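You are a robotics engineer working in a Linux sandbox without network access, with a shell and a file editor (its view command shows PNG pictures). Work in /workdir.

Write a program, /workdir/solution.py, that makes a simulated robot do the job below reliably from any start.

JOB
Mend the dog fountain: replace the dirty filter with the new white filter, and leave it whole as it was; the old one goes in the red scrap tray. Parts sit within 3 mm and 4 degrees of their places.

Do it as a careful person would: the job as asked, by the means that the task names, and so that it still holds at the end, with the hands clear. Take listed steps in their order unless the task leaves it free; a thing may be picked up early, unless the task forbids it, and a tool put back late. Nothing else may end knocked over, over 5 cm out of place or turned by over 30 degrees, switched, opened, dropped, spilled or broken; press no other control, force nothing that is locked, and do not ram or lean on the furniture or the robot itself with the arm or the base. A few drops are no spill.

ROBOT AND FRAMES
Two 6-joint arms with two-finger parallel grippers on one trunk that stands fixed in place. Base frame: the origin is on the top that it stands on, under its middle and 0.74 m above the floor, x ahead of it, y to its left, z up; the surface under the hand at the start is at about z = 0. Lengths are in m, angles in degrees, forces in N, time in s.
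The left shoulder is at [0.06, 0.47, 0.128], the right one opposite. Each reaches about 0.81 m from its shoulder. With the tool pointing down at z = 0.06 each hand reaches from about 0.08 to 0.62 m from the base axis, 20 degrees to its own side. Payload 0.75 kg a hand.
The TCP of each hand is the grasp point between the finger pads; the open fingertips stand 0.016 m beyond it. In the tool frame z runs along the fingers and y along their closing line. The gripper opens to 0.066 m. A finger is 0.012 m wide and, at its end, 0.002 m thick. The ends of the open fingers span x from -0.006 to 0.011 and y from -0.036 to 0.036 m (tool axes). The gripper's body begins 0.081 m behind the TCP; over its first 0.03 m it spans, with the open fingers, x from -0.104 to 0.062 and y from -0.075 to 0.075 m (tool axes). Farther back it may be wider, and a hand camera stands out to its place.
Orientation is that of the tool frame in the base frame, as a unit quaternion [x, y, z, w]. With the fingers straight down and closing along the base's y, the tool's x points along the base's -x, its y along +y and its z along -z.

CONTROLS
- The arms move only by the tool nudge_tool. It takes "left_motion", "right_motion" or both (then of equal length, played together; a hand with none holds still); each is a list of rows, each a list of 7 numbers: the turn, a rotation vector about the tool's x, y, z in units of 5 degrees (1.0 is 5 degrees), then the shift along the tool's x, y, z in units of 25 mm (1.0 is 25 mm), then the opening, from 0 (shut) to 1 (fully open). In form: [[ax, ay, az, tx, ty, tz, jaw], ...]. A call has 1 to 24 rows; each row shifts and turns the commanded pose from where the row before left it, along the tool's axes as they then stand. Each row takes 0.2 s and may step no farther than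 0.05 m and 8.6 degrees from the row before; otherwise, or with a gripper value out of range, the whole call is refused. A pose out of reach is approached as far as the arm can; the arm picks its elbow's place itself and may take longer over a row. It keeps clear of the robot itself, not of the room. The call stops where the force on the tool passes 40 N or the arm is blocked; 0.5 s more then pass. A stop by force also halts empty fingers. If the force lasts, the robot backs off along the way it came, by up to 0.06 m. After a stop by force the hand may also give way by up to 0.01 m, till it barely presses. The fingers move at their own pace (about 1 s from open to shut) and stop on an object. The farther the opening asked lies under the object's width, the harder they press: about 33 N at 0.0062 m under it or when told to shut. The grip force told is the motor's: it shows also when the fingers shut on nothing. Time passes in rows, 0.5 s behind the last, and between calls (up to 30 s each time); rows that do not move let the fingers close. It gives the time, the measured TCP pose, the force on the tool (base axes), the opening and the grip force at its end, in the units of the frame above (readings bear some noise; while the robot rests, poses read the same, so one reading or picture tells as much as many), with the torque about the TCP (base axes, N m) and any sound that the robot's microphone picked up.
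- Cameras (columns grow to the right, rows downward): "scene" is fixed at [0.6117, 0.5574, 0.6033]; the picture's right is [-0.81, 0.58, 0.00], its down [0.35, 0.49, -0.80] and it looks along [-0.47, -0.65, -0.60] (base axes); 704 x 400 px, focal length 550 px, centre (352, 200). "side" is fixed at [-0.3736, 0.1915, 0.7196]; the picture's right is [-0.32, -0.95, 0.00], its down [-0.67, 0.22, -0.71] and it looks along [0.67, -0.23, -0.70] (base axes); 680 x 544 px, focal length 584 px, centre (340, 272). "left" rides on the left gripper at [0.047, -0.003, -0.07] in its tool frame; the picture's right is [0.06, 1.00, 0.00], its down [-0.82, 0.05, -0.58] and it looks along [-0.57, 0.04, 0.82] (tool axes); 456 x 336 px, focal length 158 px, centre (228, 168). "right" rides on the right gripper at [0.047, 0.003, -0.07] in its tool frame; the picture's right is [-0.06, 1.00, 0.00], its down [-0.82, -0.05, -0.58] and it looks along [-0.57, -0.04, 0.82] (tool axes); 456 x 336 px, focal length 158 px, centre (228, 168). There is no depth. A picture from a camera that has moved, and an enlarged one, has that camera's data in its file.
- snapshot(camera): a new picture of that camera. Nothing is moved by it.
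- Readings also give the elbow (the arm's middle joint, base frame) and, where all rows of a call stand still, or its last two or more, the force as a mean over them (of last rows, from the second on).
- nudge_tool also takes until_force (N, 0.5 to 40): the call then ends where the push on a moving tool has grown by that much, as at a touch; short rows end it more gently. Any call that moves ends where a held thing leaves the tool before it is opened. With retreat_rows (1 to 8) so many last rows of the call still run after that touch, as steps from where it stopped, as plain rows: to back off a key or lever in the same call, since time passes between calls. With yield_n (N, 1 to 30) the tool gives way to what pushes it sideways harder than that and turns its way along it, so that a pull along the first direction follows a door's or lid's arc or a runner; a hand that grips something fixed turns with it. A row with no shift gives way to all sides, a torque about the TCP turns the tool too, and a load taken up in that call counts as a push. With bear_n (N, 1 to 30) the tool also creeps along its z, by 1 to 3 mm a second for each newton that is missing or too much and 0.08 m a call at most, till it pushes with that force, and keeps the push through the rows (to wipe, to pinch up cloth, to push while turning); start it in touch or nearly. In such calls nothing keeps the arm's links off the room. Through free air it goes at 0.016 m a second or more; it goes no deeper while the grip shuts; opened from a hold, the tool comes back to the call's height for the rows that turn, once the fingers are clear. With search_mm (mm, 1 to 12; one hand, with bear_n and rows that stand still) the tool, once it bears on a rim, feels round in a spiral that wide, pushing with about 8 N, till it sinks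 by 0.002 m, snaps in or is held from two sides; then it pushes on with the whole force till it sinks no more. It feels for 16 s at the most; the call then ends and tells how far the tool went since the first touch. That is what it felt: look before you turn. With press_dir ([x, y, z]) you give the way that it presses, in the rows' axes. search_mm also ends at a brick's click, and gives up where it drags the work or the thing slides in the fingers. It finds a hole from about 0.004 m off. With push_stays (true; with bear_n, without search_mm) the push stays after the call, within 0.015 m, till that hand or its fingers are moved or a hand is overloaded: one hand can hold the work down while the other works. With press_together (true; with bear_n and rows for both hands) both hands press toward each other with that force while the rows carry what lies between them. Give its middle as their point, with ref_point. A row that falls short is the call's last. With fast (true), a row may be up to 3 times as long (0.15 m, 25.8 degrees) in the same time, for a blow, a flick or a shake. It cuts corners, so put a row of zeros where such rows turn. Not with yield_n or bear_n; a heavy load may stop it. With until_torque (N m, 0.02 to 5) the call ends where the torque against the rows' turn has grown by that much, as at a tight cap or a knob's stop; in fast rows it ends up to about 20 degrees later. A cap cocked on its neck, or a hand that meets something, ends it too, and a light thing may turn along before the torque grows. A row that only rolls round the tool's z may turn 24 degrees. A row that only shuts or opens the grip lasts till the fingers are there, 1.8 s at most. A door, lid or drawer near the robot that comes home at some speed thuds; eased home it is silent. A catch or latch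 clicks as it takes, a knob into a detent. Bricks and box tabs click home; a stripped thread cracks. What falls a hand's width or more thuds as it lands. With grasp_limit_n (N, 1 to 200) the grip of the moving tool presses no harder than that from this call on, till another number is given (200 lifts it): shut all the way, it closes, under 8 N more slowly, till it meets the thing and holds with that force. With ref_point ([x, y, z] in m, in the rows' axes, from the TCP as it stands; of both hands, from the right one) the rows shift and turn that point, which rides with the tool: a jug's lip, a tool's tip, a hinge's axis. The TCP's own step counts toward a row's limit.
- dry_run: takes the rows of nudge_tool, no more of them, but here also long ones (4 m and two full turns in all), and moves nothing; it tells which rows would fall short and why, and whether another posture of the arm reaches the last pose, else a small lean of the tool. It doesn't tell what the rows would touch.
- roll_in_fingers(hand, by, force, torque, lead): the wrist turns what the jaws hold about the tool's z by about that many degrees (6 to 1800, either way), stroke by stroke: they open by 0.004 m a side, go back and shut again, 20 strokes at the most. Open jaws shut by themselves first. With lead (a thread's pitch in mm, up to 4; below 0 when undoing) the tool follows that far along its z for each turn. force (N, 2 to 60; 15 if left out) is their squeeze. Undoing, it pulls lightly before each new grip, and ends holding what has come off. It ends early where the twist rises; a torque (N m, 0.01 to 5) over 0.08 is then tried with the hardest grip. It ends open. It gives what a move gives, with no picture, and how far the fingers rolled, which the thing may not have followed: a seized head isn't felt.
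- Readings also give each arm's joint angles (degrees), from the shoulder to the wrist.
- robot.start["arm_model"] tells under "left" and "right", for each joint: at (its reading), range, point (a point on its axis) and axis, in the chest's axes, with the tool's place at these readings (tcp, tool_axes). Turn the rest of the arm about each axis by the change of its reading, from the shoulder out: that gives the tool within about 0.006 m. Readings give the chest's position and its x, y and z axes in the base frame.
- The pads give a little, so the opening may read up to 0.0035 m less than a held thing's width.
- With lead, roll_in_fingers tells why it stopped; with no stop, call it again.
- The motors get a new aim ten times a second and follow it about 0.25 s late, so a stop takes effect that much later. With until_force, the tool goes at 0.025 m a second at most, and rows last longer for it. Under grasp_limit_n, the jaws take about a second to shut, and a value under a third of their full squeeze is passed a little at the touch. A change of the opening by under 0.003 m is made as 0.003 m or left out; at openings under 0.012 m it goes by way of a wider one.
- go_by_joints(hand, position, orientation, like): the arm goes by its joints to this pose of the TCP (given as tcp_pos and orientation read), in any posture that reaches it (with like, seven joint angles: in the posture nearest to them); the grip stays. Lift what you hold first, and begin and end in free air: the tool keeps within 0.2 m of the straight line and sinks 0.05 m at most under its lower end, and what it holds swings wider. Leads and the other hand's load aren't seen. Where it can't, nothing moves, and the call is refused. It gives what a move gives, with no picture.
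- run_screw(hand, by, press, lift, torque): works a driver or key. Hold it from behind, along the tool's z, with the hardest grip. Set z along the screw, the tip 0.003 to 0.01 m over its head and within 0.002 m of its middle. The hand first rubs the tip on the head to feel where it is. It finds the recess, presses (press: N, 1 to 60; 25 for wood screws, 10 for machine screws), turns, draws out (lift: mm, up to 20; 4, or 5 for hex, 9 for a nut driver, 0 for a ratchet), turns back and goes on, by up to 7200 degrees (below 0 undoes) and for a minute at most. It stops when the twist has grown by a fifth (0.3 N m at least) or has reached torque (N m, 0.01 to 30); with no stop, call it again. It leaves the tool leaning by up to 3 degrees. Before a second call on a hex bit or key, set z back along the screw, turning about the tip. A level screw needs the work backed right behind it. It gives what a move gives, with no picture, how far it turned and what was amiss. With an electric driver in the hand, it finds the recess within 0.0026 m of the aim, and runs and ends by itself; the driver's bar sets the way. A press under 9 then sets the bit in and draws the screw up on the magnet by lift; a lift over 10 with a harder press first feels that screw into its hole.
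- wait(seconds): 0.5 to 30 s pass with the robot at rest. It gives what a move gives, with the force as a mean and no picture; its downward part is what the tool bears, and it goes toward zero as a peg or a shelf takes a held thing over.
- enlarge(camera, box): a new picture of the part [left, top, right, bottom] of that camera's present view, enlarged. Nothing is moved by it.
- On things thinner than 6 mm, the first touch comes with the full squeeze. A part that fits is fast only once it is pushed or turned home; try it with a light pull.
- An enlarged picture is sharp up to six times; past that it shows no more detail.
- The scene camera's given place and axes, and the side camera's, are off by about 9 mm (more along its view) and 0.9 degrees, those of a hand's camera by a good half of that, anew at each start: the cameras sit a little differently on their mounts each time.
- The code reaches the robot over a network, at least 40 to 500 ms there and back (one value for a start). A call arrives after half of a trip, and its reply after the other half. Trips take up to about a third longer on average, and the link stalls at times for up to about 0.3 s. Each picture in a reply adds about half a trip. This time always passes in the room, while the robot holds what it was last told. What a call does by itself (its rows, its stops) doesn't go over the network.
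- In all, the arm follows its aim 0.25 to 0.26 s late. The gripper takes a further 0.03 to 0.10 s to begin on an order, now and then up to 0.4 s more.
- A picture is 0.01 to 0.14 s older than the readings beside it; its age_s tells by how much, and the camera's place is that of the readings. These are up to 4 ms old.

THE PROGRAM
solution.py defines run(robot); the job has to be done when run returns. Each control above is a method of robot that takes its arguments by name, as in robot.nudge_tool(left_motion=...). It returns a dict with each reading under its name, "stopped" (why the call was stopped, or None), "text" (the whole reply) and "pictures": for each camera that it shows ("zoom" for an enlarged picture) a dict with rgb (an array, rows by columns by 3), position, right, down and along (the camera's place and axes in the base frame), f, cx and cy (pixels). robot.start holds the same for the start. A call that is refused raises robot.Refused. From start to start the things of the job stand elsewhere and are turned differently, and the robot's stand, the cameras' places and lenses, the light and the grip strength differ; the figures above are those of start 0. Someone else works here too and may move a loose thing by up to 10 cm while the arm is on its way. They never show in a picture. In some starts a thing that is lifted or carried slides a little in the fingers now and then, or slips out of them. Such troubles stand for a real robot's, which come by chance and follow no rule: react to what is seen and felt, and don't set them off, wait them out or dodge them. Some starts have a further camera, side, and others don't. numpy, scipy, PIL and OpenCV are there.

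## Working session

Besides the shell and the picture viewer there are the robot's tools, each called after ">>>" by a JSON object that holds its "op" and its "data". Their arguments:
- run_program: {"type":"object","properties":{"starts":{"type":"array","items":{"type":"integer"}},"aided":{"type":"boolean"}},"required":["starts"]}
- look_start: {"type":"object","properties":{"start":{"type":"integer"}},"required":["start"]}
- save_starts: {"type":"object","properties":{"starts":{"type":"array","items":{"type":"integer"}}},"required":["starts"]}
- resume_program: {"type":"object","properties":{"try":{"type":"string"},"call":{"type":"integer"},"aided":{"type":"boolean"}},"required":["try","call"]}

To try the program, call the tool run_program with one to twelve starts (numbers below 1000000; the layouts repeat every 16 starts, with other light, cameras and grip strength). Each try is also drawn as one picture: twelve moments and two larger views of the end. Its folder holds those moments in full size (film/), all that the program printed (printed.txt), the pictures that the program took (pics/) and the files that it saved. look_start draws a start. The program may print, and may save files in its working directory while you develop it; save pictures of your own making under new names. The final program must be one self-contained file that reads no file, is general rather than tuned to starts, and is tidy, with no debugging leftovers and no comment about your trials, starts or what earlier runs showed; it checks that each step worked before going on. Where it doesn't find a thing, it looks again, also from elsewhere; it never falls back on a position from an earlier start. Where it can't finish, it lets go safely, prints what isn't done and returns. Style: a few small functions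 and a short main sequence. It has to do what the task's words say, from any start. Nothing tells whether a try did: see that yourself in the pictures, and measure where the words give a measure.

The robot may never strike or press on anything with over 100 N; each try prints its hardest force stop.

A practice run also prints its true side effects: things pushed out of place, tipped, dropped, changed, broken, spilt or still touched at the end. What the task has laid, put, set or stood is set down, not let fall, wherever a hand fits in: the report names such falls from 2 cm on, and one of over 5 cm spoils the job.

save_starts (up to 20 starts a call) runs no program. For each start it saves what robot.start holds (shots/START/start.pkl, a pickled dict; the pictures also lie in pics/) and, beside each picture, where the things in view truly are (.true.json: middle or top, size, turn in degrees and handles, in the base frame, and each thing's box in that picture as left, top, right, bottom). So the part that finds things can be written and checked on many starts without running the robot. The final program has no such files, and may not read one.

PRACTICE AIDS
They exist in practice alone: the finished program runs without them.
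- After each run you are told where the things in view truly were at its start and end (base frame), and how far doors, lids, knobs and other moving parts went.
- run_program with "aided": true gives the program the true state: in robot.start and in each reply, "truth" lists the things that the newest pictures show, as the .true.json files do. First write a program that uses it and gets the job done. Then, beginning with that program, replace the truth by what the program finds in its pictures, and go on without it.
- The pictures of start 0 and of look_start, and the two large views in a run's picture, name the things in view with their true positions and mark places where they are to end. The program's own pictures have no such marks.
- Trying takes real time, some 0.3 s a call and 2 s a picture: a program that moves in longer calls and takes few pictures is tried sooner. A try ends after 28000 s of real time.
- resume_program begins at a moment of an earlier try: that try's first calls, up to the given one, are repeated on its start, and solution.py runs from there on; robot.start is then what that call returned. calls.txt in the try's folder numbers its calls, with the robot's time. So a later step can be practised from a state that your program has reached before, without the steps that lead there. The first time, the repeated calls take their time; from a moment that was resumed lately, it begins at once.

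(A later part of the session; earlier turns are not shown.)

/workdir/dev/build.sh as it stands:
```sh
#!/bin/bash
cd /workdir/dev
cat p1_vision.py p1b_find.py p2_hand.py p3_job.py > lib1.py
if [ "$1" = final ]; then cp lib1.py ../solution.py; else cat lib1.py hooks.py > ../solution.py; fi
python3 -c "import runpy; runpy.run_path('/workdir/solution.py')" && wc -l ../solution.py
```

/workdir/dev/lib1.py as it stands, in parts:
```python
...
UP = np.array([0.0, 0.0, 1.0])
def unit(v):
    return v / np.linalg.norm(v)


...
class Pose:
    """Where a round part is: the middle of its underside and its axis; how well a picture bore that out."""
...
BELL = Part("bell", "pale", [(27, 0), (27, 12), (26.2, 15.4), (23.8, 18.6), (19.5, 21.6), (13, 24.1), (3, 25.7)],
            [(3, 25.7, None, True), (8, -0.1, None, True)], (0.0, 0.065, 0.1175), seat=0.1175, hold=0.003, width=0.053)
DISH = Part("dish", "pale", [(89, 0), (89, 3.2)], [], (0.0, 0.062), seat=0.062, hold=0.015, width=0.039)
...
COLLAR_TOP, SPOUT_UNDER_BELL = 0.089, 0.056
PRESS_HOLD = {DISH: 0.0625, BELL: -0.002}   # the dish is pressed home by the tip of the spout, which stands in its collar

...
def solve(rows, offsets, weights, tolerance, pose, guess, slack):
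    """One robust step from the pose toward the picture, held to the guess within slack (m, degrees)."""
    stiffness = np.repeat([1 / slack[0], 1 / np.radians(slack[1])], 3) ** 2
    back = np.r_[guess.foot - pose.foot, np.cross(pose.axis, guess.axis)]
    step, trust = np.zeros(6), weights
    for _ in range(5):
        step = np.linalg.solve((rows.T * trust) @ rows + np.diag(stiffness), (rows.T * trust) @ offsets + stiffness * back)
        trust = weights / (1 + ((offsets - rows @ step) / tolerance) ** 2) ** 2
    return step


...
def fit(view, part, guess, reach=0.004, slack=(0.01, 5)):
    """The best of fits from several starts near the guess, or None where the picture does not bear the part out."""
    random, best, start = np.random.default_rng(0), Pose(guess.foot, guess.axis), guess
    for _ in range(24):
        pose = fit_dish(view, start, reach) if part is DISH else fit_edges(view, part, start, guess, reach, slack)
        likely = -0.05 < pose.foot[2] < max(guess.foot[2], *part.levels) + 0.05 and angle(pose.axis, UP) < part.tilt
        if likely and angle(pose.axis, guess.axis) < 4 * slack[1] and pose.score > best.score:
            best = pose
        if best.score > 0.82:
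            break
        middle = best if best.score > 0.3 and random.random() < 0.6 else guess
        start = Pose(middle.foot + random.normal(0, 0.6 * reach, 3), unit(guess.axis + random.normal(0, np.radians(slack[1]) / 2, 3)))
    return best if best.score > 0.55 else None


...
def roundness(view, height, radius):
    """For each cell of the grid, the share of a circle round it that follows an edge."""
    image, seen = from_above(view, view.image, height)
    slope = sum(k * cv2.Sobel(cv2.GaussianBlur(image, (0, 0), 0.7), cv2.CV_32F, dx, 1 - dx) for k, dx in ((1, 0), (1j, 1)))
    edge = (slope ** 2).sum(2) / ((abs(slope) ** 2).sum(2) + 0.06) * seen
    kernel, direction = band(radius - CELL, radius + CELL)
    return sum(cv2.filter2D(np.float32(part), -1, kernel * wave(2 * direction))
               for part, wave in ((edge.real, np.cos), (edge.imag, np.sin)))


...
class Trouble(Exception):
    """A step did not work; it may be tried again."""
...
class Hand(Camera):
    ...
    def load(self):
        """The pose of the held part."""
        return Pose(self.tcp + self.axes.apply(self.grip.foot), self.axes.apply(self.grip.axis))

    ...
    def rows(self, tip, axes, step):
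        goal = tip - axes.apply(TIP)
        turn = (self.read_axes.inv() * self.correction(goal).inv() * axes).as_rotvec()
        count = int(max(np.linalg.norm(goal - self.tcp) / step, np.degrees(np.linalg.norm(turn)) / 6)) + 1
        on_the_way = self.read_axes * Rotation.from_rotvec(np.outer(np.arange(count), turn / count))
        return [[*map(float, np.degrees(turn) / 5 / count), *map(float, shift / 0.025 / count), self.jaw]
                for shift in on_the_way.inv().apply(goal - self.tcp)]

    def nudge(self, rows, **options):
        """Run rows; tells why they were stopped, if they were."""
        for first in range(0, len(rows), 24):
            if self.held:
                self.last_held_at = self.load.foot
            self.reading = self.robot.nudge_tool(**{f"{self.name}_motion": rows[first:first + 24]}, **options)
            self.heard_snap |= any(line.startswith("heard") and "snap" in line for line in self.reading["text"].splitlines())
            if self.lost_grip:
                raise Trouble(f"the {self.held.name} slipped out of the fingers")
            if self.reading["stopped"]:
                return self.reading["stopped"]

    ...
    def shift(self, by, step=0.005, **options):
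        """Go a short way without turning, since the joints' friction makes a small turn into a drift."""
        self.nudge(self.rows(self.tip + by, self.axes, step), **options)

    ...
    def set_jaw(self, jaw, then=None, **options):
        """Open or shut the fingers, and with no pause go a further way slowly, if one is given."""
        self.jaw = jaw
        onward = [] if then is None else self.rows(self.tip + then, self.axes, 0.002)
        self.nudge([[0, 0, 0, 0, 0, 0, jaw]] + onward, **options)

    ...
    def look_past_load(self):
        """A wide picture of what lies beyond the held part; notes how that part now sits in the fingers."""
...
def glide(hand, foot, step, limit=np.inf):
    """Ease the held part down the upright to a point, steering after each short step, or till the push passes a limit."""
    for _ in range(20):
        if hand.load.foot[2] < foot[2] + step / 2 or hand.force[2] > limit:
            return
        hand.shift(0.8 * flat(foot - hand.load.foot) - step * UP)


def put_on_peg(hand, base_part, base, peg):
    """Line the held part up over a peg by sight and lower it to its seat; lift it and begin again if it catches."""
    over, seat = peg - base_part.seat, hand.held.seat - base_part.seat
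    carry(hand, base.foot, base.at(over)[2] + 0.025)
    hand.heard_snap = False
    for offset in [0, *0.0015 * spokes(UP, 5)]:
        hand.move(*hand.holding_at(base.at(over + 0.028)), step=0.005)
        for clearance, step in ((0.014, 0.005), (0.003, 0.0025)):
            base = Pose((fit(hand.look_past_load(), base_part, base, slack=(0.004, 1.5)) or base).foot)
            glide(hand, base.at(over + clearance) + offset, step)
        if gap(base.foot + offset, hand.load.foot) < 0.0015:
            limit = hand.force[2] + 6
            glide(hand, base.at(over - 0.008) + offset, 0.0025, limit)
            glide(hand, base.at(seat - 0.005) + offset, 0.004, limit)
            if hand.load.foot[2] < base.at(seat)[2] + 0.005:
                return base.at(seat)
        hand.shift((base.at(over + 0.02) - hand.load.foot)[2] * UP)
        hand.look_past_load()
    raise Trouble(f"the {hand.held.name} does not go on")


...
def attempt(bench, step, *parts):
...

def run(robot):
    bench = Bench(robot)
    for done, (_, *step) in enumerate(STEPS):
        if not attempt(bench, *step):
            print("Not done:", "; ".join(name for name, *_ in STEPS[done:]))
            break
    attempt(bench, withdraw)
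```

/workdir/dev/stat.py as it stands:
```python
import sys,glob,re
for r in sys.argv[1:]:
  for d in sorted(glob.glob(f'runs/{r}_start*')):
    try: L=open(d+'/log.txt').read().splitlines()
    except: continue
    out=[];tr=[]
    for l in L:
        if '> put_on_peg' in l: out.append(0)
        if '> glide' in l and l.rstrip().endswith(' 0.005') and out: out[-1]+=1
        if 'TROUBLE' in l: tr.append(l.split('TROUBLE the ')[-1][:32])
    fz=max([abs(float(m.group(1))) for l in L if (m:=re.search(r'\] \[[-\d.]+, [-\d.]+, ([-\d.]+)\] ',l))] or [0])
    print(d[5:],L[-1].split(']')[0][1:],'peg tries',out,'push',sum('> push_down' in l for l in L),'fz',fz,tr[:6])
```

```bash
cd /workdir/dev
python3 - <<'E'
def sub(f, *pairs):
    s=open(f).read()
    for a,b in pairs:
        assert s.count(a)==1,(f,a)
        s=s.replace(a,b)
    open(f,'w').write(s)
sub('p1_vision.py',
('''PRESS_HOLD = {DISH: 0.0625, BELL: -0.002}   # the dish is pressed home by the tip of the spout, which stands in its collar''',
 '''PRESS_HOLD = {DISH: 0.0625, BELL: -0.002}   # the dish is pressed home by the tip of the spout in its collar'''),
('''        step = np.linalg.solve((rows.T * trust) @ rows + np.diag(stiffness), (rows.T * trust) @ offsets + stiffness * back)
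''','''        weighted = rows.T * trust
        step = np.linalg.solve(weighted @ rows + np.diag(stiffness), weighted @ offsets + stiffness * back)
'''))
sub('p1b_find.py',
('''        start = Pose(middle.foot + random.normal(0, 0.6 * reach, 3), unit(guess.axis + random.normal(0, np.radians(slack[1]) / 2, 3)))
''','''        start = Pose(middle.foot + random.normal(0, 0.6 * reach, 3),
                     unit(guess.axis + random.normal(0, np.radians(slack[1]) / 2, 3)))
'''),
('''    slope = sum(k * cv2.Sobel(cv2.GaussianBlur(image, (0, 0), 0.7), cv2.CV_32F, dx, 1 - dx) for k, dx in ((1, 0), (1j, 1)))
''','''    image = cv2.GaussianBlur(image, (0, 0), 0.7)
    slope = cv2.Sobel(image, cv2.CV_32F, 0, 1) + 1j * cv2.Sobel(image, cv2.CV_32F, 1, 0)
'''))
sub('p2_hand.py',
('''            self.heard_snap |= any(line.startswith("heard") and "snap" in line for line in self.reading["text"].splitlines())
''','''            lines = self.reading["text"].splitlines()
            self.heard_snap |= any(line.startswith("heard") and "snap" in line for line in lines)
'''))
sub('p3_job.py',
('''    """Ease the held part down the upright to a point, steering after each short step, or till the push passes a limit."""''',
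 '''    """Ease the held part down to a point, steering after each short step, or till the push passes a limit."""'''),
('''            base = Pose((fit(hand.look_past_load(), base_part, base, slack=(0.004, 1.5)) or base).foot)
''','''            base = look_at_base(hand, base_part, base)
'''),
('''def put_on_peg(''','''def look_at_base(hand, part, pose):
    """Measure the held part anew, and the part that it goes on, unless the dish hides that."""
    view = hand.look_past_load()
    if hand.held is not DISH and not (pose := fit(view, part, pose, slack=(0.004, 1.5))):
        raise Trouble(f"the {part.name} is no longer where it was")
    return Pose(pose.foot)


def put_on_peg('''),
('''def run(robot):''','''def release(bench):
    """The last resort: lower what is still held till it bears on something, and let go of it."""
    for hand in bench.hands:
        if hand.held:
            hand.held = None
            hand.shift(-hand.load.foot[2] * UP, 0.004, until_force=6)
            hand.set_jaw(1.0)
            hand.shift(0.08 * UP, 0.01)


def run(robot):'''),
('''    attempt(bench, withdraw)
''','''    if not attempt(bench, withdraw):
        release(bench)
'''))
E
./build.sh; awk 'length>120' lib1.py | cut -c1-60
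python3 - <<'E'
import ast,re
s=open('/workdir/dev/lib1.py').read(); t=ast.parse(s)
names=set()
for n in ast.walk(t):
    if isinstance(n,(ast.FunctionDef,ast.ClassDef)): names.add(n.name)
    if isinstance(n,ast.Name) and isinstance(n.ctx,ast.Store): names.add(n.id)
    if isinstance(n,ast.Attribute) and isinstance(n.ctx,ast.Store): names.add(n.attr)
    if isinstance(n,ast.alias): names.add(n.asname or n.name)
print([n for n in names if len(re.findall(r'\b'+n+r'\b',s))<2])
print(len(s.splitlines()))
E
```

```text
1011 ../solution.py
['run']
947
```

>>> {"op": "run_program", "data": {"starts": [49,50,51,52,53,54,55,56,57,58,59,60], "aided": true}}

```text
start 49: the program ran to its end; ended at 367 s after 307 calls; force stops 0; side effects: none; picture: runs/052_start49/film.png
truly, at the start (base frame, m): dog fountain bowl middle [0.175, -0.066, 0.039], turned 90.0 degrees; white filter middle [0.179, 0.208, 0.018], turned 152.0 degrees; fountain drinking dish middle [0.175, -0.066, 0.075], turned 90.0 degrees; fountain spout middle [0.175, -0.066, 0.095], turned 90.0 degrees; fountain bell middle [0.175, -0.066, 0.13], turned 90.0 degrees; scrap tray top [0.01, 0.187, 0.004], turned 87.0 degrees; filter board middle [0.159, 0.185, 0.004], turned 69.0 degrees; red scrap tray middle [0.01, 0.187, 0.013], turned 87.0 degrees
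truly, at the end (base frame, m): dog fountain bowl middle [0.175, -0.065, 0.039], turned 90.0 degrees; white filter middle [0.176, -0.067, 0.05], turned 139.0 degrees; fountain drinking dish middle [0.176, -0.065, 0.075], turned 91.0 degrees; fountain spout middle [0.175, -0.065, 0.095], turned 90.0 degrees; fountain bell middle [0.175, -0.065, 0.13], turned 88.0 degrees; dirty filter middle [0.012, 0.182, 0.014], turned 69.0 degrees; scrap tray top [0.01, 0.187, 0.004], turned 87.0 degrees; orange t-shirt middle [0.38, -0.561, 0.011], its own corners (two of the hem, then the upper outer ends) [[0.26, -0.585, 0.013], [0.262, -0.52, 0.009], [0.348, -0.491, 0.009], [0.347, -0.634, 0.011]], the middle of its top edge [0.255, -0.564, 0.008], 27% lying open
sounds: ['pop', 'pop', 'snap', 'snap']

start 50: the program ran to its end; ended at 276 s after 262 calls; force stops 0; side effects: none; picture: runs/052_start50/film.png
truly, at the start (base frame, m): dog fountain bowl middle [0.273, -0.113, 0.039], turned -61.0 degrees; white filter middle [0.334, -0.356, 0.017], turned -50.0 degrees; fountain drinking dish middle [0.273, -0.113, 0.075], turned -61.0 degrees; fountain bell middle [0.273, -0.113, 0.13], turned -61.0 degrees; scrap tray top [0.479, -0.222, 0.004], turned -49.0 degrees; filter board middle [0.378, -0.315, 0.004], turned -45.0 degrees; red scrap tray middle [0.479, -0.222, 0.013], turned -49.0 degrees
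truly, at the end (base frame, m): dog fountain bowl middle [0.273, -0.113, 0.039], turned -61.0 degrees; white filter middle [0.274, -0.112, 0.05], turned -14.0 degrees; fountain drinking dish middle [0.272, -0.112, 0.075], turned -60.0 degrees; fountain bell middle [0.273, -0.113, 0.13], turned -60.0 degrees; dirty filter middle [0.486, -0.221, 0.014], turned -89.0 degrees; scrap tray top [0.479, -0.222, 0.004], turned -49.0 degrees; filter board middle [0.379, -0.314, 0.004], turned -45.0 degrees
sounds: ['pop', 'pop', 'snap', 'snap']

start 51: the program ran to its end; ended at 379 s after 276 calls; force stops 0; side effects: none; picture: runs/052_start51/film.png
truly, at the start (base frame, m): dog fountain bowl middle [0.218, -0.053, 0.039], turned 64.0 degrees; white filter middle [0.137, 0.161, 0.018], turned 113.0 degrees; fountain drinking dish middle [0.218, -0.053, 0.075], turned 64.0 degrees; fountain spout middle [0.218, -0.053, 0.095], turned 64.0 degrees; fountain bell middle [0.218, -0.053, 0.13], turned 64.0 degrees; scrap tray top [0.013, 0.205, 0.004], turned 84.0 degrees; filter board middle [0.156, 0.194, 0.004], turned 96.0 degrees; red scrap tray middle [0.013, 0.205, 0.013], turned 84.0 degrees
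truly, at the end (base frame, m): dog fountain bowl middle [0.217, -0.055, 0.039], turned 64.0 degrees; white filter middle [0.218, -0.056, 0.05], turned 115.0 degrees; fountain drinking dish middle [0.217, -0.055, 0.075], turned 67.0 degrees; fountain spout middle [0.217, -0.055, 0.095], turned 65.0 degrees; fountain bell middle [0.217, -0.055, 0.13], turned 61.0 degrees; dirty filter middle [0.012, 0.192, 0.014], turned 40.0 degrees; scrap tray top [0.013, 0.205, 0.004], turned 84.0 degrees; orange t-shirt middle [0.38, -0.561, 0.011], its own corners (two of the hem, then the upper outer ends) [[0.26, -0.585, 0.013], [0.262, -0.52, 0.009], [0.348, -0.491, 0.009], [0.347, -0.634, 0.011]], the middle of its top edge [0.255, -0.564, 0.008], 27% lying open
sounds: ['pop', 'pop', 'snap', 'snap']

start 52: the program ran to its end; ended at 338 s after 250 calls; force stops 0; side effects: none; picture: runs/052_start52/film.png
truly, at the start (base frame, m): dog fountain bowl middle [0.182, -0.162, 0.039], turned -1.0 degrees; white filter middle [0.373, -0.334, 0.018], turned 175.0 degrees; fountain drinking dish middle [0.182, -0.162, 0.075], turned -1.0 degrees; fountain spout middle [0.182, -0.162, 0.095], turned -1.0 degrees; fountain bell middle [0.182, -0.162, 0.13], turned -1.0 degrees; scrap tray top [0.461, -0.194, 0.004], turned -49.0 degrees; filter board middle [0.362, -0.302, 0.004], turned -41.0 degrees; red scrap tray middle [0.461, -0.194, 0.013], turned -49.0 degrees
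truly, at the end (base frame, m): dog fountain bowl middle [0.182, -0.162, 0.039], turned -1.0 degrees; white filter middle [0.182, -0.162, 0.05], turned -140.0 degrees; fountain drinking dish middle [0.183, -0.162, 0.075], turned -3.0 degrees; fountain spout middle [0.182, -0.162, 0.095], turned -2.0 degrees; fountain bell middle [0.182, -0.162, 0.13], turned -1.0 degrees; dirty filter middle [0.465, -0.189, 0.014], turned -35.0 degrees; scrap tray top [0.461, -0.194, 0.004], turned -49.0 degrees; filter board middle [0.362, -0.302, 0.004], turned -41.0 degrees
sounds: ['pop', 'pop', 'snap', 'snap']

start 53: the program ran to its end; ended at 341 s after 276 calls; force stops 0; side effects: none; picture: runs/052_start53/film.png
truly, at the start (base frame, m): dog fountain bowl middle [0.194, -0.089, 0.039], turned 120.0 degrees; white filter middle [0.147, 0.155, 0.018], turned -143.0 degrees; fountain drinking dish middle [0.194, -0.089, 0.075], turned 120.0 degrees; fountain spout middle [0.194, -0.089, 0.095], turned 120.0 degrees; fountain bell middle [0.194, -0.089, 0.13], turned 120.0 degrees; scrap tray top [0.019, 0.17, 0.004], turned 92.0 degrees; filter board middle [0.155, 0.19, 0.004], turned 90.0 degrees; orange t-shirt middle [0.38, -0.561, 0.011], its own corners (two of the hem, then the upper outer ends) [[0.26, -0.585, 0.013], [0.262, -0.52, 0.009], [0.348, -0.491, 0.009], [0.347, -0.634, 0.011]], the middle of its top edge [0.255, -0.564, 0.008], 27% lying open; red scrap tray middle [0.019, 0.17, 0.013], turned 92.0 degrees
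truly, at the end (base frame, m): dog fountain bowl middle [0.194, -0.09, 0.039], turned 120.0 degrees; white filter middle [0.194, -0.091, 0.05], turned -145.0 degrees; fountain drinking dish middle [0.193, -0.09, 0.075], turned 115.0 degrees; fountain spout middle [0.194, -0.09, 0.095], turned 115.0 degrees; fountain bell middle [0.194, -0.09, 0.13], turned 118.0 degrees; dirty filter middle [0.009, 0.161, 0.014], turned 94.0 degrees; scrap tray top [0.019, 0.17, 0.004], turned 92.0 degrees; orange t-shirt middle [0.38, -0.561, 0.011], its own corners (two of the hem, then the upper outer ends) [[0.26, -0.585, 0.013], [0.262, -0.52, 0.009], [0.348, -0.491, 0.009], [0.347, -0.634, 0.011]], the middle of its top edge [0.255, -0.564, 0.008], 27% lying open
[107 145s] bowl=[194, -89, 39]/0 white=[155, 184, 18]/0 dish=[415, -177, 13]/0 spout=[415, -177, 34]/0 bell=[43, -218, 13]/0 tray=[19, 170, 13]/0 dirty=[9, 161, 14]/0
Trouble: the white filter is no longer where it was.
sounds: ['pop', 'pop', 'snap', 'snap']

start 54: the program ran to its end; ended at 312 s after 270 calls; force stops 0; side effects: none; picture: runs/052_start54/film.png
truly, at the start (base frame, m): dog fountain bowl middle [0.189, -0.042, 0.039], turned 81.0 degrees; white filter middle [0.126, 0.213, 0.018], turned 17.0 degrees; fountain drinking dish middle [0.189, -0.042, 0.075], turned 81.0 degrees; fountain spout middle [0.189, -0.042, 0.095], turned 81.0 degrees; fountain bell middle [0.189, -0.042, 0.13], turned 81.0 degrees; scrap tray top [0.013, 0.189, 0.004], turned 94.0 degrees; filter board middle [0.155, 0.19, 0.004], turned 90.0 degrees; red scrap tray middle [0.013, 0.189, 0.013], turned 94.0 degrees
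truly, at the end (base frame, m): dog fountain bowl middle [0.188, -0.042, 0.039], turned 81.0 degrees; white filter middle [0.189, -0.044, 0.05], turned 14.0 degrees; fountain drinking dish middle [0.187, -0.042, 0.075], turned 79.0 degrees; fountain spout middle [0.188, -0.042, 0.095], turned 83.0 degrees; fountain bell middle [0.188, -0.042, 0.13], turned 81.0 degrees; dirty filter middle [0.018, 0.179, 0.014], turned 61.0 degrees; scrap tray top [0.013, 0.189, 0.004], turned 94.0 degrees; orange t-shirt middle [0.38, -0.561, 0.011], its own corners (two of the hem, then the upper outer ends) [[0.26, -0.585, 0.013], [0.262, -0.52, 0.009], [0.348, -0.491, 0.009], [0.347, -0.634, 0.011]], the middle of its top edge [0.255, -0.564, 0.008], 27% lying open
truly, parts that move: mailer left inner wall turns from 90 (shut) to 0 (open) degrees: 0 at the start, 0 to 0 on the way, 0 at the end
sounds: ['pop', 'pop', 'snap', 'snap']

start 55: the program ran to its end; ended at 319 s after 280 calls; force stops 0; side effects: none; picture: runs/052_start55/film.png
truly, at the start (base frame, m): dog fountain bowl middle [0.172, -0.044, 0.039], turned 96.0 degrees; white filter middle [0.179, 0.227, 0.017], turned 50.0 degrees; fountain drinking dish middle [0.172, -0.044, 0.075], turned 96.0 degrees; fountain spout middle [0.172, -0.044, 0.095], turned 96.0 degrees; fountain bell middle [0.172, -0.044, 0.13], turned 96.0 degrees; scrap tray top [0.014, 0.18, 0.004], turned 92.0 degrees; filter board middle [0.153, 0.164, 0.004], turned 94.0 degrees; red scrap tray middle [0.014, 0.18, 0.013], turned 92.0 degrees
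truly, at the end (base frame, m): dog fountain bowl middle [0.172, -0.045, 0.039], turned 96.0 degrees; white filter middle [0.172, -0.046, 0.05], turned 35.0 degrees; fountain drinking dish middle [0.172, -0.045, 0.075], turned 99.0 degrees; fountain spout middle [0.172, -0.045, 0.095], turned 97.0 degrees; fountain bell middle [0.172, -0.045, 0.13], turned 93.0 degrees; dirty filter middle [0.014, 0.183, 0.014], turned 78.0 degrees; scrap tray top [0.014, 0.18, 0.004], turned 92.0 degrees; orange t-shirt middle [0.38, -0.561, 0.011], its own corners (two of the hem, then the upper outer ends) [[0.26, -0.585, 0.013], [0.262, -0.52, 0.009], [0.348, -0.491, 0.009], [0.347, -0.634, 0.011]], the middle of its top edge [0.255, -0.564, 0.008], 27% lying open
sounds: ['pop', 'pop', 'snap', 'snap']

start 56: the program ran to its end; ended at 381 s after 319 calls; force stops 0; side effects: none; picture: runs/052_start56/film.png
truly, at the start (base frame, m): dog fountain bowl middle [0.21, -0.153, 0.039], turned -74.0 degrees; white filter middle [0.362, -0.274, 0.018], turned -80.0 degrees; fountain drinking dish middle [0.21, -0.153, 0.075], turned -74.0 degrees; fountain spout middle [0.21, -0.153, 0.095], turned -74.0 degrees; fountain bell middle [0.21, -0.153, 0.13], turned -74.0 degrees; scrap tray top [0.481, -0.212, 0.004], turned -45.0 degrees; filter board middle [0.366, -0.307, 0.004], turned -42.0 degrees; red scrap tray middle [0.481, -0.212, 0.013], turned -45.0 degrees
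truly, at the end (base frame, m): dog fountain bowl middle [0.21, -0.154, 0.039], turned -75.0 degrees; white filter middle [0.21, -0.153, 0.05], turned -48.0 degrees; fountain drinking dish middle [0.21, -0.153, 0.075], turned -79.0 degrees; fountain spout middle [0.21, -0.154, 0.095], turned -76.0 degrees; fountain bell middle [0.21, -0.154, 0.13], turned -61.0 degrees; dirty filter middle [0.485, -0.199, 0.014], turned -105.0 degrees; scrap tray top [0.481, -0.212, 0.004], turned -45.0 degrees; filter board middle [0.366, -0.307, 0.004], turned -42.0 degrees
[213 261s] bowl=[209, -154, 39]/0 white=[210, -153, 50]/0 dish=[210, -153, 75]/0 spout=[209, -154, 95]/0 bell=[348, -549, 13]/0 tray=[481, -212, 13]/0 dirty=[485, -199, 14]/0
Trouble: the bell is no longer where it was.
sounds: ['pop', 'pop', 'snap', 'snap']

start 57: the program ran to its end; ended at 326 s after 283 calls; force stops 0; side effects: none; picture: runs/052_start57/film.png
truly, at the start (base frame, m): dog fountain bowl middle [0.213, -0.129, 0.039], turned 61.0 degrees; white filter middle [0.19, 0.147, 0.018], turned -82.0 degrees; fountain drinking dish middle [0.213, -0.129, 0.075], turned 61.0 degrees; fountain spout middle [0.213, -0.129, 0.095], turned 61.0 degrees; fountain bell middle [0.213, -0.129, 0.13], turned 61.0 degrees; scrap tray top [0.014, 0.206, 0.004], turned 84.0 degrees; filter board middle [0.153, 0.171, 0.004], turned 88.0 degrees; red scrap tray middle [0.014, 0.206, 0.013], turned 84.0 degrees; orange t-shirt middle [0.38, -0.561, 0.011], its own corners (two of the hem, then the upper outer ends) [[0.26, -0.585, 0.013], [0.262, -0.52, 0.009], [0.348, -0.491, 0.009], [0.347, -0.634, 0.011]], the middle of its top edge [0.255, -0.564, 0.008], 27% lying open
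truly, at the end (base frame, m): dog fountain bowl middle [0.212, -0.131, 0.039], turned 61.0 degrees; white filter middle [0.213, -0.132, 0.05], turned -89.0 degrees; fountain drinking dish middle [0.212, -0.13, 0.075], turned 68.0 degrees; fountain spout middle [0.212, -0.131, 0.095], turned 69.0 degrees; fountain bell middle [0.212, -0.131, 0.13], turned 54.0 degrees; scrap tray top [0.014, 0.206, 0.004], turned 84.0 degrees; orange t-shirt middle [0.38, -0.561, 0.011], its own corners (two of the hem, then the upper outer ends) [[0.26, -0.585, 0.013], [0.262, -0.52, 0.009], [0.348, -0.491, 0.009], [0.347, -0.634, 0.011]], the middle of its top edge [0.255, -0.564, 0.008], 27% lying open
sounds: ['pop', 'pop', 'snap', 'snap']

start 58: the program ran to its end; ended at 368 s after 296 calls; force stops 0; side effects: none; picture: runs/052_start58/film.png
truly, at the start (base frame, m): dog fountain bowl middle [0.184, -0.079, 0.039], turned 77.0 degrees; white filter middle [0.222, 0.131, 0.015], turned -171.0 degrees; fountain drinking dish middle [0.184, -0.079, 0.075], turned 77.0 degrees; fountain spout middle [0.184, -0.079, 0.095], turned 77.0 degrees; fountain bell middle [0.184, -0.079, 0.13], turned 77.0 degrees; filter board middle [0.155, 0.19, 0.004], turned 90.0 degrees; red scrap tray middle [0.014, 0.206, 0.013], turned 85.0 degrees
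truly, at the end (base frame, m): dog fountain bowl middle [0.184, -0.079, 0.039], turned 78.0 degrees; white filter middle [0.183, -0.08, 0.05], turned 176.0 degrees; fountain drinking dish middle [0.183, -0.079, 0.075], turned 72.0 degrees; fountain spout middle [0.184, -0.079, 0.095], turned 71.0 degrees; fountain bell middle [0.184, -0.079, 0.13], turned 83.0 degrees; dirty filter middle [0.013, 0.201, 0.014], turned 62.0 degrees; scrap tray top [0.008, 0.206, 0.004], turned 85.0 degrees; orange t-shirt middle [0.38, -0.561, 0.011], its own corners (two of the hem, then the upper outer ends) [[0.26, -0.585, 0.013], [0.262, -0.52, 0.009], [0.348, -0.491, 0.009], [0.347, -0.634, 0.011]], the middle of its top edge [0.255, -0.564, 0.008], 27% lying open
truly, parts that move: mailer left inner wall turns from 90 (shut) to 0 (open) degrees: 0 at the start, 0 to 0 on the way, 0 at the end
[178 233s] STOPPED stopped in row 6 (right hand): the held thing left the tool; the commanded pose is now the measured one
[178 233s] bowl=[184, -79, 39]/0 white=[184, -80, 50]/0 dish=[326, -272, 13]/0 spout=[318, -267, 47]/19 bell=[30, -207, 13]/0 tray=[8, 206, 13]/0 dirty=[13, 201, 14]/0
Trouble: the dish slipped out of the fingers.
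sounds: ['pop', 'pop', 'snap', 'snap']

start 59: the program ran to its end; ended at 337 s after 260 calls; force stops 0; side effects: none; picture: runs/052_start59/film.png
truly, at the start (base frame, m): dog fountain bowl middle [0.14, -0.114, 0.039], turned -61.0 degrees; white filter middle [0.239, -0.261, 0.017], turned -147.0 degrees; fountain drinking dish middle [0.14, -0.114, 0.075], turned -61.0 degrees; fountain spout middle [0.14, -0.114, 0.095], turned -61.0 degrees; fountain bell middle [0.14, -0.114, 0.13], turned -61.0 degrees; scrap tray top [0.418, -0.129, 0.004], turned -31.0 degrees; filter board middle [0.308, -0.244, 0.004], turned -45.0 degrees; dog fountain leaflet middle [0.276, 0.164, 0.133], turned -45.0 degrees; red scrap tray middle [0.418, -0.129, 0.013], turned -31.0 degrees
truly, at the end (base frame, m): dog fountain bowl middle [0.141, -0.115, 0.039], turned -62.0 degrees; white filter middle [0.141, -0.114, 0.05], turned -118.0 degrees; fountain drinking dish middle [0.14, -0.114, 0.075], turned -65.0 degrees; fountain spout middle [0.141, -0.115, 0.095], turned -63.0 degrees; fountain bell middle [0.141, -0.115, 0.13], turned -60.0 degrees; dirty filter middle [0.425, -0.125, 0.014], turned -94.0 degrees; scrap tray top [0.418, -0.129, 0.004], turned -31.0 degrees; filter board middle [0.308, -0.244, 0.004], turned -45.0 degrees; dog fountain leaflet middle [0.276, 0.164, 0.133], turned -45.0 degrees
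sounds: ['pop', 'pop', 'snap', 'snap']

start 60: the program ran to its end; ended at 343 s after 311 calls; force stops 0; side effects: none; picture: runs/052_start60/film.png
truly, at the start (base frame, m): dog fountain bowl middle [0.187, -0.057, 0.039], turned -57.0 degrees; white filter middle [0.37, -0.347, 0.018], turned -12.0 degrees; fountain drinking dish middle [0.187, -0.057, 0.075], turned -57.0 degrees; fountain spout middle [0.187, -0.057, 0.095], turned -57.0 degrees; fountain bell middle [0.187, -0.057, 0.13], turned -57.0 degrees; scrap tray top [0.455, -0.195, 0.004], turned -51.0 degrees; filter board middle [0.371, -0.314, 0.004], turned -46.0 degrees; red scrap tray middle [0.455, -0.195, 0.013], turned -51.0 degrees
truly, at the end (base frame, m): dog fountain bowl middle [0.187, -0.057, 0.039], turned -57.0 degrees; white filter middle [0.188, -0.056, 0.05], turned 36.0 degrees; fountain drinking dish middle [0.187, -0.057, 0.075], turned -58.0 degrees; fountain spout middle [0.187, -0.057, 0.095], turned -60.0 degrees; fountain bell middle [0.187, -0.057, 0.13], turned -62.0 degrees; dirty filter middle [0.461, -0.191, 0.014], turned -96.0 degrees; scrap tray top [0.455, -0.195, 0.004], turned -51.0 degrees; filter board middle [0.371, -0.314, 0.004], turned -46.0 degrees
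[104 131s] bowl=[187, -57, 39]/0 white=[370, -304, 18]/0 dish=[-4, -208, 13]/0 spout=[-4, -207, 34]/0 bell=[158, -252, 13]/0 tray=[455, -195, 13]/0 dirty=[461, -191, 14]/0
Trouble: the white filter is no longer where it was.
sounds: ['pop', 'pop', 'snap', 'snap']
```

```bash
cd /workdir; python3 dev/stat.py 052; grep 'let_go bowl' runs/052_start57/log.txt | tail -1;  awk -F'[][ ]' '($2>=88 && $2<=112) || ($2>=174 && $2<=196)' runs/052_start58/log.txt | cut -c1-190
```

```text
052_start49 307 367s peg tries [1, 1, 3] push 2 fz 16.6 []
052_start50 262 276s peg tries [1, 1, 1] push 2 fz 17.8 []
052_start51 276 379s peg tries [1, 1, 1] push 2 fz 18.6 []
052_start52 250 338s peg tries [1, 1, 1] push 2 fz 18.1 []
052_start53 276 341s peg tries [1, 1, 1] push 2 fz 16.8 ['white filter is no longer where ']
052_start54 270 312s peg tries [1, 1, 1] push 2 fz 19.5 []
052_start55 280 319s peg tries [1, 1, 1] push 2 fz 18.3 []
052_start56 319 381s peg tries [1, 1, 3] push 2 fz 22.3 ['bell is no longer where it was']
052_start57 283 325s peg tries [1, 1, 1] push 2 fz 17.6 []
052_start58 296 368s peg tries [2, 0, 1, 1] push 2 fz 17.1 ['dish slipped out of the fingers']
052_start59 260 337s peg tries [1, 1, 1] push 2 fz 17.2 []
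052_start60 311 343s peg tries [1, 1, 3] push 2 fz 19.5 ['white filter is no longer where ']
[281 321s] < let_go bowl=[212, -131, 39]/0 white=[213, -132, 50]/0 dish=[212, -130, 75]/0 spout=[212, -131, 95]/0 bell=[212, -131, 130]/0 tray=[14, 206, 13]/0 dirty=[4, 196, 14]/0
[88 120s]         . l 1 [-0.   2.3 10.4] -> [ 17.1 198.2  93.8] [-0.8, -0.8, 1.2] 0.0528 
[89 125s]         . l 23 [15.2 -0.7 89.4] -> [ 18.9 198.4  23.7] [0.3, -1.1, 2.0] 0.0525 6
[89 125s] ~
[89 125s] < touch_down (array([1.3, 0.3, 0.5]), [0.3, -1.1, 2.0])
[89 125s] > let_go  left
[90 126s]         . l 1 [0. 0. 0.] -> [ 19.1 198.7  23.7] [0.7, -0.6, 0.0] 0.0659 
[91 128s]         . l 6 [ -8.4   0.8 -49.3] -> [ 20.4 202.2  67.7] [-0.2, 0.3, -3.3] 0.0659 
[91 128s] < let_go bowl=[184, -79, 39]/0 white=[222, 131, 15]/13 dish=[332, -267, 13]/0 spout=[333, -267, 34]/0 bell=[30, -207, 13]/0 tray=[8, 206, 13]/0 dirty=[13, 201, 14]/0
[92 131s]         . l 10 [ -22.3    2.3 -147. ] -> [ 20.9 203.3 215.8] [-0.3, 0.0, -1.6] 0.0659 
[93 132s]         . l 1 [25.7 -0.9 -4.5] -> [ 24.3 225.1 222.8] [0.1, -3.0, 2.4] 0.0659 
[94 132s]       fit#22 dirty filter [ 16.5 199.2   7. ] ax[0.2 0.2] s0.98 moved [-2.8 -0.1  0.7] -true [ 3.6 -1.8  3. ] tilt 0
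[94 132s] > sight  left scrap tray
[95 132s] < sight [  9. 202.   0.] ax[0. 0.] s0.65
[95 132s] > survey  left bowl
[96 134s]         . l 7 [-134.6  129.4   28.9] -> [139.7  84.7 215.9] [-1.7, 5.2, -2.0] 0.0659 
[97 136s]         . l 5 [-135.5   21.7   21.5] -> [178.  -51.9 217.5] [-2.0, 9.2, -3.7] 0.0659 
[98 136s]       fit#23 bowl [184.7 -78.4   1. ] ax[ 0.  -0.1] s0.88 moved [-0.1  0.1 -0.7] -true [0.7 0.6 1. ] tilt 0
[99 136s]       fit#24 bowl [184.6 -78.3   1. ] ax[ 0.  -0.1] s0.88 moved [-0.1  0.   0. ] -true [0.6 0.6 1. ] tilt 0
[99 136s] < survey ([184.6 -78.9   1.1] ax[0. 0.] s0.88, array([ 6.1,  1.9, -4.5]), array([-0.9,  0. , -0. ]))
[99 136s] > pick_up  left white filter
[100 139s]         . l 7 [166.9  94.  -23.9] -> [219.3 135.1 212.9] [1.6, -4.3, 1.9] 0.0659 
[101 139s]       fit#25 white filter [223.2 130.9   8.9] ax[12.1 -1.2] s0.99 moved [ -5.5  20.5 -15.8] -true [ 3.3 -0.3  3.6] tilt 13
[102 142s]         . l 11 [  2.8  22.2 148.2] -> [234.  127.7  70.6] [0.3, -1.1, 2.6] 0.0659 
[103 143s]         . l 1 [0.2 3.  6.3] -> [235.2 130.2  61.4] [-1.1, 2.4, -0.3] 0.0659 
[104 143s]       fit#26 white filter [220.5 132.5   6. ] ax[12.3 -1.3] s1.00 moved [-2.7  1.6 -2.9] -true [0.7 1.3 0.7] tilt 13
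[105 145s]         . l 3 [ 5.4 -2.2 31.4] -> [231.6 131.5  32.9] [0.4, -1.3, 1.4] 0.0659 
[106 146s]         . l 1 [ 1.6 -4.4  3. ] -> [225.8 131.3  29.2] [-0.2, -0.5, 0.7] 0.0659 
[107 146s]       fit#27 white filter [220.  132.4   5.6] ax[12.4 -1.3] s0.98 moved [-0.5 -0.1 -0.3] -true [0.2 1.2 0.4] tilt 13
[108 147s]         . l 1 [-0.3 -0.3  2.9] -> [224.4 129.2  27.5] [0.4, -0.3, 2.1] 0.0659 
[109 148s]         . l 1 [0.9 1.6 0.8] -> [224.6 129.3  26.6] [0.6, -0.4, 1.9] 0.0659 
[110 153s]         . l 19 [ -3.6  -5.9 -34.4] -> [222.6 133.7  48.9] [0.2, 0.1, -3.6] 0.0515 
[111 153s]       fit#28 white filter [217.9 135.4  29.8] ax[13.2 -3. ] s1.00 moved [ 0.2 -2.1  1.7] -true [ 0.2  0.9 -0.5] tilt 14
[111 153s] < pick_up ([ 3.8  0.1 19.4] ax[-8.9  0. ] s0.00, 0.0515, 9)
[111 153s] > put_on_peg left bowl [184.6 -78.9   1.1] ax[0. 0.] s0.88 0.078
[111 153s] > carry left [184.6 -78.9   1.1] 0.10408018138914632
[112 155s]         . l 5 [ -0.6 -12.7 -73.2] -> [222.7 134.4 123.4] [1.9, -0.7, -3.2] 0.0515 
[174 224s]       fit#44 dish [ 332.  -267.9    0.1] ax[-0. -0.] s0.91 moved [-0.   0.1  0.8] -true [ 0.  -0.9  0.1] tilt 0
[175 225s]         . r 1 [-0.1  1.1  1.5] -> [ 335.7 -265.7   31.7] [2.2, 1.0, 1.8] 0.0656 
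[176 230s]         . r 19 [ -2.2  -0.1 -35. ] -> [ 329.9 -269.7   55.2] [0.0, -0.1, -5.5] 0.0387 
[177 230s]       fit#45 dish [ 326.1 -272.8   23.3] ax[0.3 0.2] s1.00 moved [ 0.7 -0.3 -0.4] -true [ 0.1 -0.8 -0.7] tilt 1
[177 230s] < pick_up ([ 4.  -0.3 32.1] ax[1.3 0.1] s0.00, 0.0387, 0)
[177 230s] > put_on_peg right bowl [184.3 -81.4   1.3] ax[0. 0.] s0.92 0.078
[177 230s] > carry right [184.3 -81.4   1.3] 0.10426843384005088
[178 233s]         . r 6 [  2.3  -0.3 -81. ] -> [ 329.9 -268.9  136.4] [-1.3, -0.8, 0.0] 0.0 
[178 233s] STOPPED stopped in row 6 (right hand): the held thing left the tool; the commanded pose is now the measured one
[178 233s] TROUBLE the dish slipped out of the fingers
[178 233s] bowl=[184, -79, 39]/0 white=[184, -80, 50]/0 dish=[326, -272, 13]/0 spout=[318, -267, 47]/19 bell=[30, -207, 13]/0 tray=[8, 206, 13]/0 dirty=[13, 201, 14]/0
[179 235s]         . r 1 [0. 0. 0.] -> [ 329.8 -269.   136.5] [-1.4, -0.9, 0.1] 0.0659 
[180 237s]         . r 6 [  1.7  -0.5 -79.4] -> [ 328.7 -269.7  207.6] [-0.6, -1.2, -2.8] 0.0659 
[180 237s] > survey  right bowl
[181 239s]         . r 8 [-62.9 227.1 -10.1] -> [185.  -79.9 222.5] [-1.2, -6.2, -3.3] 0.0659 
[182 239s]       fit#46 bowl [184.2 -80.    0.9] ax[-0. -0.] s0.93 moved [-0.2  1.4 -0.3] -true [ 0.2 -1.   0.9] tilt 0
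[183 239s]       fit#47 bowl [184.1 -80.1   0.9] ax[0. 0.] s0.95 moved [-0.1 -0.1 -0.1] -true [ 0.1 -1.1  0.9] tilt 0
[183 239s] < survey ([184.2 -80.    0.9] ax[0. 0.] s0.95, array([ 4.3,  1.6, 10.5]), array([0.4, 0.1, 0. ]))
[183 239s] > pick_up  right dish
[184 242s]         . r 8 [  76.9 -221.7    9.9] -> [ 333.5 -265.6  212.6] [4.5, 3.8, 2.4] 0.0659 
[185 242s]       fit#48 dish [ 326.4 -273.3   -0.9] ax[-0.1 -0.1] s1.00 moved [ 0.1 -1.3 -0.9] -true [ 0.4 -1.3 -0.9] tilt 0
[186 245s]         . r 8 [  6.7  -2.  110.5] -> [ 330.8 -268.9  108.4] [1.9, 0.0, 2.3] 0.0659 
[187 246s]         . r 1 [ 2.4 -0.9  6.3] -> [ 330.6 -271.1  102.2] [0.6, 0.4, 2.2] 0.0659 
[188 246s]       fit#49 dish [ 326.2 -272.4   -0.5] ax[-0.1 -0.1] s0.96 moved [-0.2  0.9  0.4] -true [ 0.2 -0.4 -0.5] tilt 0
[189 248s]         . r 5 [ 0.6  2.1 67.7] -> [ 329.2 -269.7   34.6] [1.1, 0.0, 2.7] 0.0659 
[190 248s]       fit#50 dish [ 325.7 -271.8   -0.5] ax[ 0.  -0.2] s0.92 moved [-0.5  0.6 -0. ] -true [-0.3  0.2 -0.5] tilt 0
[191 249s]         . r 1 [0.1 0.3 4.1] -> [ 328.9 -270.    30. ] [-0.1, 0.3, 2.7] 0.0659 
[192 254s]         . r 19 [ -1.9  -0.  -35. ] -> [ 324.5 -273.2   52.2] [0.1, -0.2, -5.7] 0.0381 
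[193 254s]       fit#51 dish [ 320.9 -276.2   22.1] ax[0.6 0.4] s1.00 moved [ 0.2 -0.6  0.3] -true [ 0.  -0.1 -0.9] tilt 1
[193 254s] < pick_up ([ 3.7 -0.3 30.3] ax[1.2 0.1] s0.00, 0.0381, 0)
[193 254s] > put_on_peg right bowl [184.2 -80.    0.9] ax[0. 0.] s0.95 0.078
[193 254s] > carry right [184.2 -80.    0.9] 0.10388206842800929
[194 257s]         . r 6 [  2.7  -0.3 -81.7] -> [ 323.9 -274.2  133.5] [-0.2, -0.1, -5.6] 0.0381 
[195 259s]         . r 9 [-72.3 227.   -3.2] -> [188.8 -77.8 136.8] [-2.3, -6.5, -2.8] 0.0381 
[196 259s]       fit#52 dish [188.3 -82.1 106.6] ax[-1.  0.] s1.00 moved [ 0.1 -0.   0. ] -true [ 0.1 -1.1  0.6] tilt 1
[196 259s] < carry ([ 3.7 -0.4 30.2] ax[1.3 0. ] s0.00, 0.0381)
```

```bash
cd /workdir; awk -F'[][ ]' '($2>=76 && $2<=89)' runs/052_start58/log.txt | cut -c1-190; grep -E 'search|sight' runs/052_start58/log.txt | head -30 | cut -c1-120; ls runs/052_start58/film; grep -h 'bowl=' runs/052_start58/log.txt | cut -c1-220
```

```text
[76 102s]       fit#17 dirty filter [184.9 -79.6  43.2] ax[-0.2 -0.1] s0.93 moved [ 0.2 -1.8 -0.1] -true [ 0.9 -0.6  3.2] tilt 0
[77 103s]         . l 3 [ 5.3  0.2 31.1] -> [184.2 -79.7  67.5] [0.5, -1.4, 1.7] 0.0659 
[78 103s]       fit#18 dirty filter [184.4 -79.   42.2] ax[-0.  0.] s0.89 moved [-0.5  0.6 -1. ] -true [0.4 0.  2.2] tilt 0
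[79 104s]         . l 1 [-0.2  0.2  4. ] -> [184.4 -80.8  63.1] [-0.5, -2.1, 1.7] 0.0659 
[80 109s]         . l 19 [ -7.5   0.5 -34.2] -> [184.2 -78.9  80. ] [-0.1, 0.1, -3.9] 0.0528 
[81 109s]       fit#19 dirty filter [184.  -77.5  62.6] ax[ 0.4 -1.6] s0.98 moved [-0.  -0.9  3.5] -true [0.1 0.3 1.6] tilt 1
[81 109s] < pick_up ([ 3.7  0.2 17. ] ax[-9.1  0.1] s0.00, 0.0528, 9)
[82 112s]         . l 10 [ -18.2    2.  -135.1] -> [184.5 -76.1 223. ] [-0.7, 6.7, -1.5] 0.0528 
[82 112s] TEXT left hand out of reach, approached as far as the arm can: row 10 (row 10: the arm is stretched; short by 0.006 m and 0.0 degrees)
[83 114s]         . l 6 [163.6 -16.3 -32. ] -> [141.5  84.2 222.3] [0.1, -6.3, 2.4] 0.0528 
[84 116s]         . l 7 [ 116.4 -143.5  -36. ] -> [ 10.2 216.4 232.1] [0.2, -3.0, 1.7] 0.0528 
[84 116s] > sight  left scrap tray
[85 116s]       fit#20 dirty filter [ 10.1 214.1 213.9] ax[1.3 7.2] s0.83 moved [-0.2 -1.1 -0.8] -true [ 4.3 -1.6  0.8] tilt 6
[85 116s] < sight [ 18. 199.   0.] ax[0. 0.] s0.98
[85 116s] > carry left [ 18. 199.   0.] 0.08174511600152067
[86 119s]         . l 5 [ 14.3   8.2 132.3] -> [ 15.4 200.1 103.4] [-1.2, -0.1, 2.3] 0.0528 
[87 119s]       fit#21 dirty filter [ 15.9 201.2  86. ] ax[-0.2 -0.6] s0.97 moved [0.2 1.2 1. ] -true [2.9 0.1 2. ] tilt 1
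[87 119s] < carry ([ 3.9  0.3 17. ] ax[-9.5  0.1] s0.00, 0.0528)
[87 119s] > touch_down left [ 18.  199.    5.7]
[88 120s]         . l 1 [-0.   2.3 10.4] -> [ 17.1 198.2  93.8] [-0.8, -0.8, 1.2] 0.0528 
[89 125s]         . l 23 [15.2 -0.7 89.4] -> [ 18.9 198.4  23.7] [0.3, -1.1, 2.0] 0.0525 6
[89 125s] ~
[89 125s] < touch_down (array([1.3, 0.3, 0.5]), [0.3, -1.1, 2.0])
[89 125s] > let_go  left
[16 15s] > search  white filter
[16 15s] > sight  scene white filter
[18 15s] < sight [228.7 110.4  24.6] ax[12.9 -1.7] s0.99
[18 15s] < search [228.7 110.4  24.6] ax[12.9 -1.7] s0.99
[18 15s] > search  scrap tray
[18 15s] > sight  scene scrap tray
[19 15s] < sight [  6. 211.   0.] ax[0. 0.] s0.91
[19 15s] < search [  6. 211.   0.] ax[0. 0.] s0.91
[19 15s] > search  dish
[19 15s] > sight  scene dish
[21 15s] < sight [189.1 -93.   74.7] ax[ 0.4 -0.2] s1.00
[21 15s] < search [189.1 -93.   74.7] ax[ 0.4 -0.2] s1.00
[84 116s] > sight  left scrap tray
[85 116s] < sight [ 18. 199.   0.] ax[0. 0.] s0.98
[94 132s] > sight  left scrap tray
[95 132s] < sight [  9. 202.   0.] ax[0. 0.] s0.65
00_0s.png
01_16s.png
02_33s.png
03_54s.png
04_78s.png
05_103s.png
06_132s.png
07_164s.png
08_206s.png
09_245s.png
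10_304s.png
11_368s.png
[47 55s] < let_go bowl=[184, -79, 39]/0 white=[222, 131, 15]/13 dish=[184, -79, 75]/0 spout=[184, -79, 95]/0 bell=[30, -207, 13]/0 tray=[14, 206, 13]/0
[67 87s] < let_go bowl=[184, -79, 39]/0 white=[222, 131, 15]/13 dish=[332, -267, 13]/0 spout=[333, -267, 34]/0 bell=[30, -207, 13]/0 tray=[14, 206, 13]/0 dirty=[184, -79, 50]/0
[91 128s] < let_go bowl=[184, -79, 39]/0 white=[222, 131, 15]/13 dish=[332, -267, 13]/0 spout=[333, -267, 34]/0 bell=[30, -207, 13]/0 tray=[8, 206, 13]/0 dirty=[13, 201, 14]/0
[160 203s] < let_go bowl=[184, -79, 39]/0 white=[184, -80, 50]/0 dish=[332, -267, 13]/0 spout=[333, -267, 34]/0 bell=[30, -207, 13]/0 tray=[8, 206, 13]/0 dirty=[13, 201, 14]/0
[178 233s] bowl=[184, -79, 39]/0 white=[184, -80, 50]/0 dish=[326, -272, 13]/0 spout=[318, -267, 47]/19 bell=[30, -207, 13]/0 tray=[8, 206, 13]/0 dirty=[13, 201, 14]/0
[217 280s] < let_go bowl=[184, -79, 39]/0 white=[184, -80, 50]/0 dish=[184, -79, 75]/0 spout=[184, -79, 96]/0 bell=[30, -207, 13]/0 tray=[8, 206, 13]/0 dirty=[13, 201, 14]/0
[236 300s] < let_go bowl=[184, -79, 39]/0 white=[184, -80, 50]/0 dish=[184, -79, 75]/0 spout=[184, -79, 95]/0 bell=[30, -207, 13]/0 tray=[8, 206, 13]/0 dirty=[13, 201, 14]/0
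[271 340s] < let_go bowl=[184, -79, 39]/0 white=[184, -80, 50]/0 dish=[184, -79, 75]/0 spout=[184, -79, 95]/0 bell=[184, -79, 132]/0 tray=[8, 206, 13]/0 dirty=[13, 201, 14]/0
[294 363s] < let_go bowl=[184, -79, 39]/0 white=[183, -80, 50]/0 dish=[183, -79, 75]/0 spout=[184, -79, 95]/0 bell=[184, -79, 130]/0 tray=[8, 206, 13]/0 dirty=[13, 201, 14]/0
```

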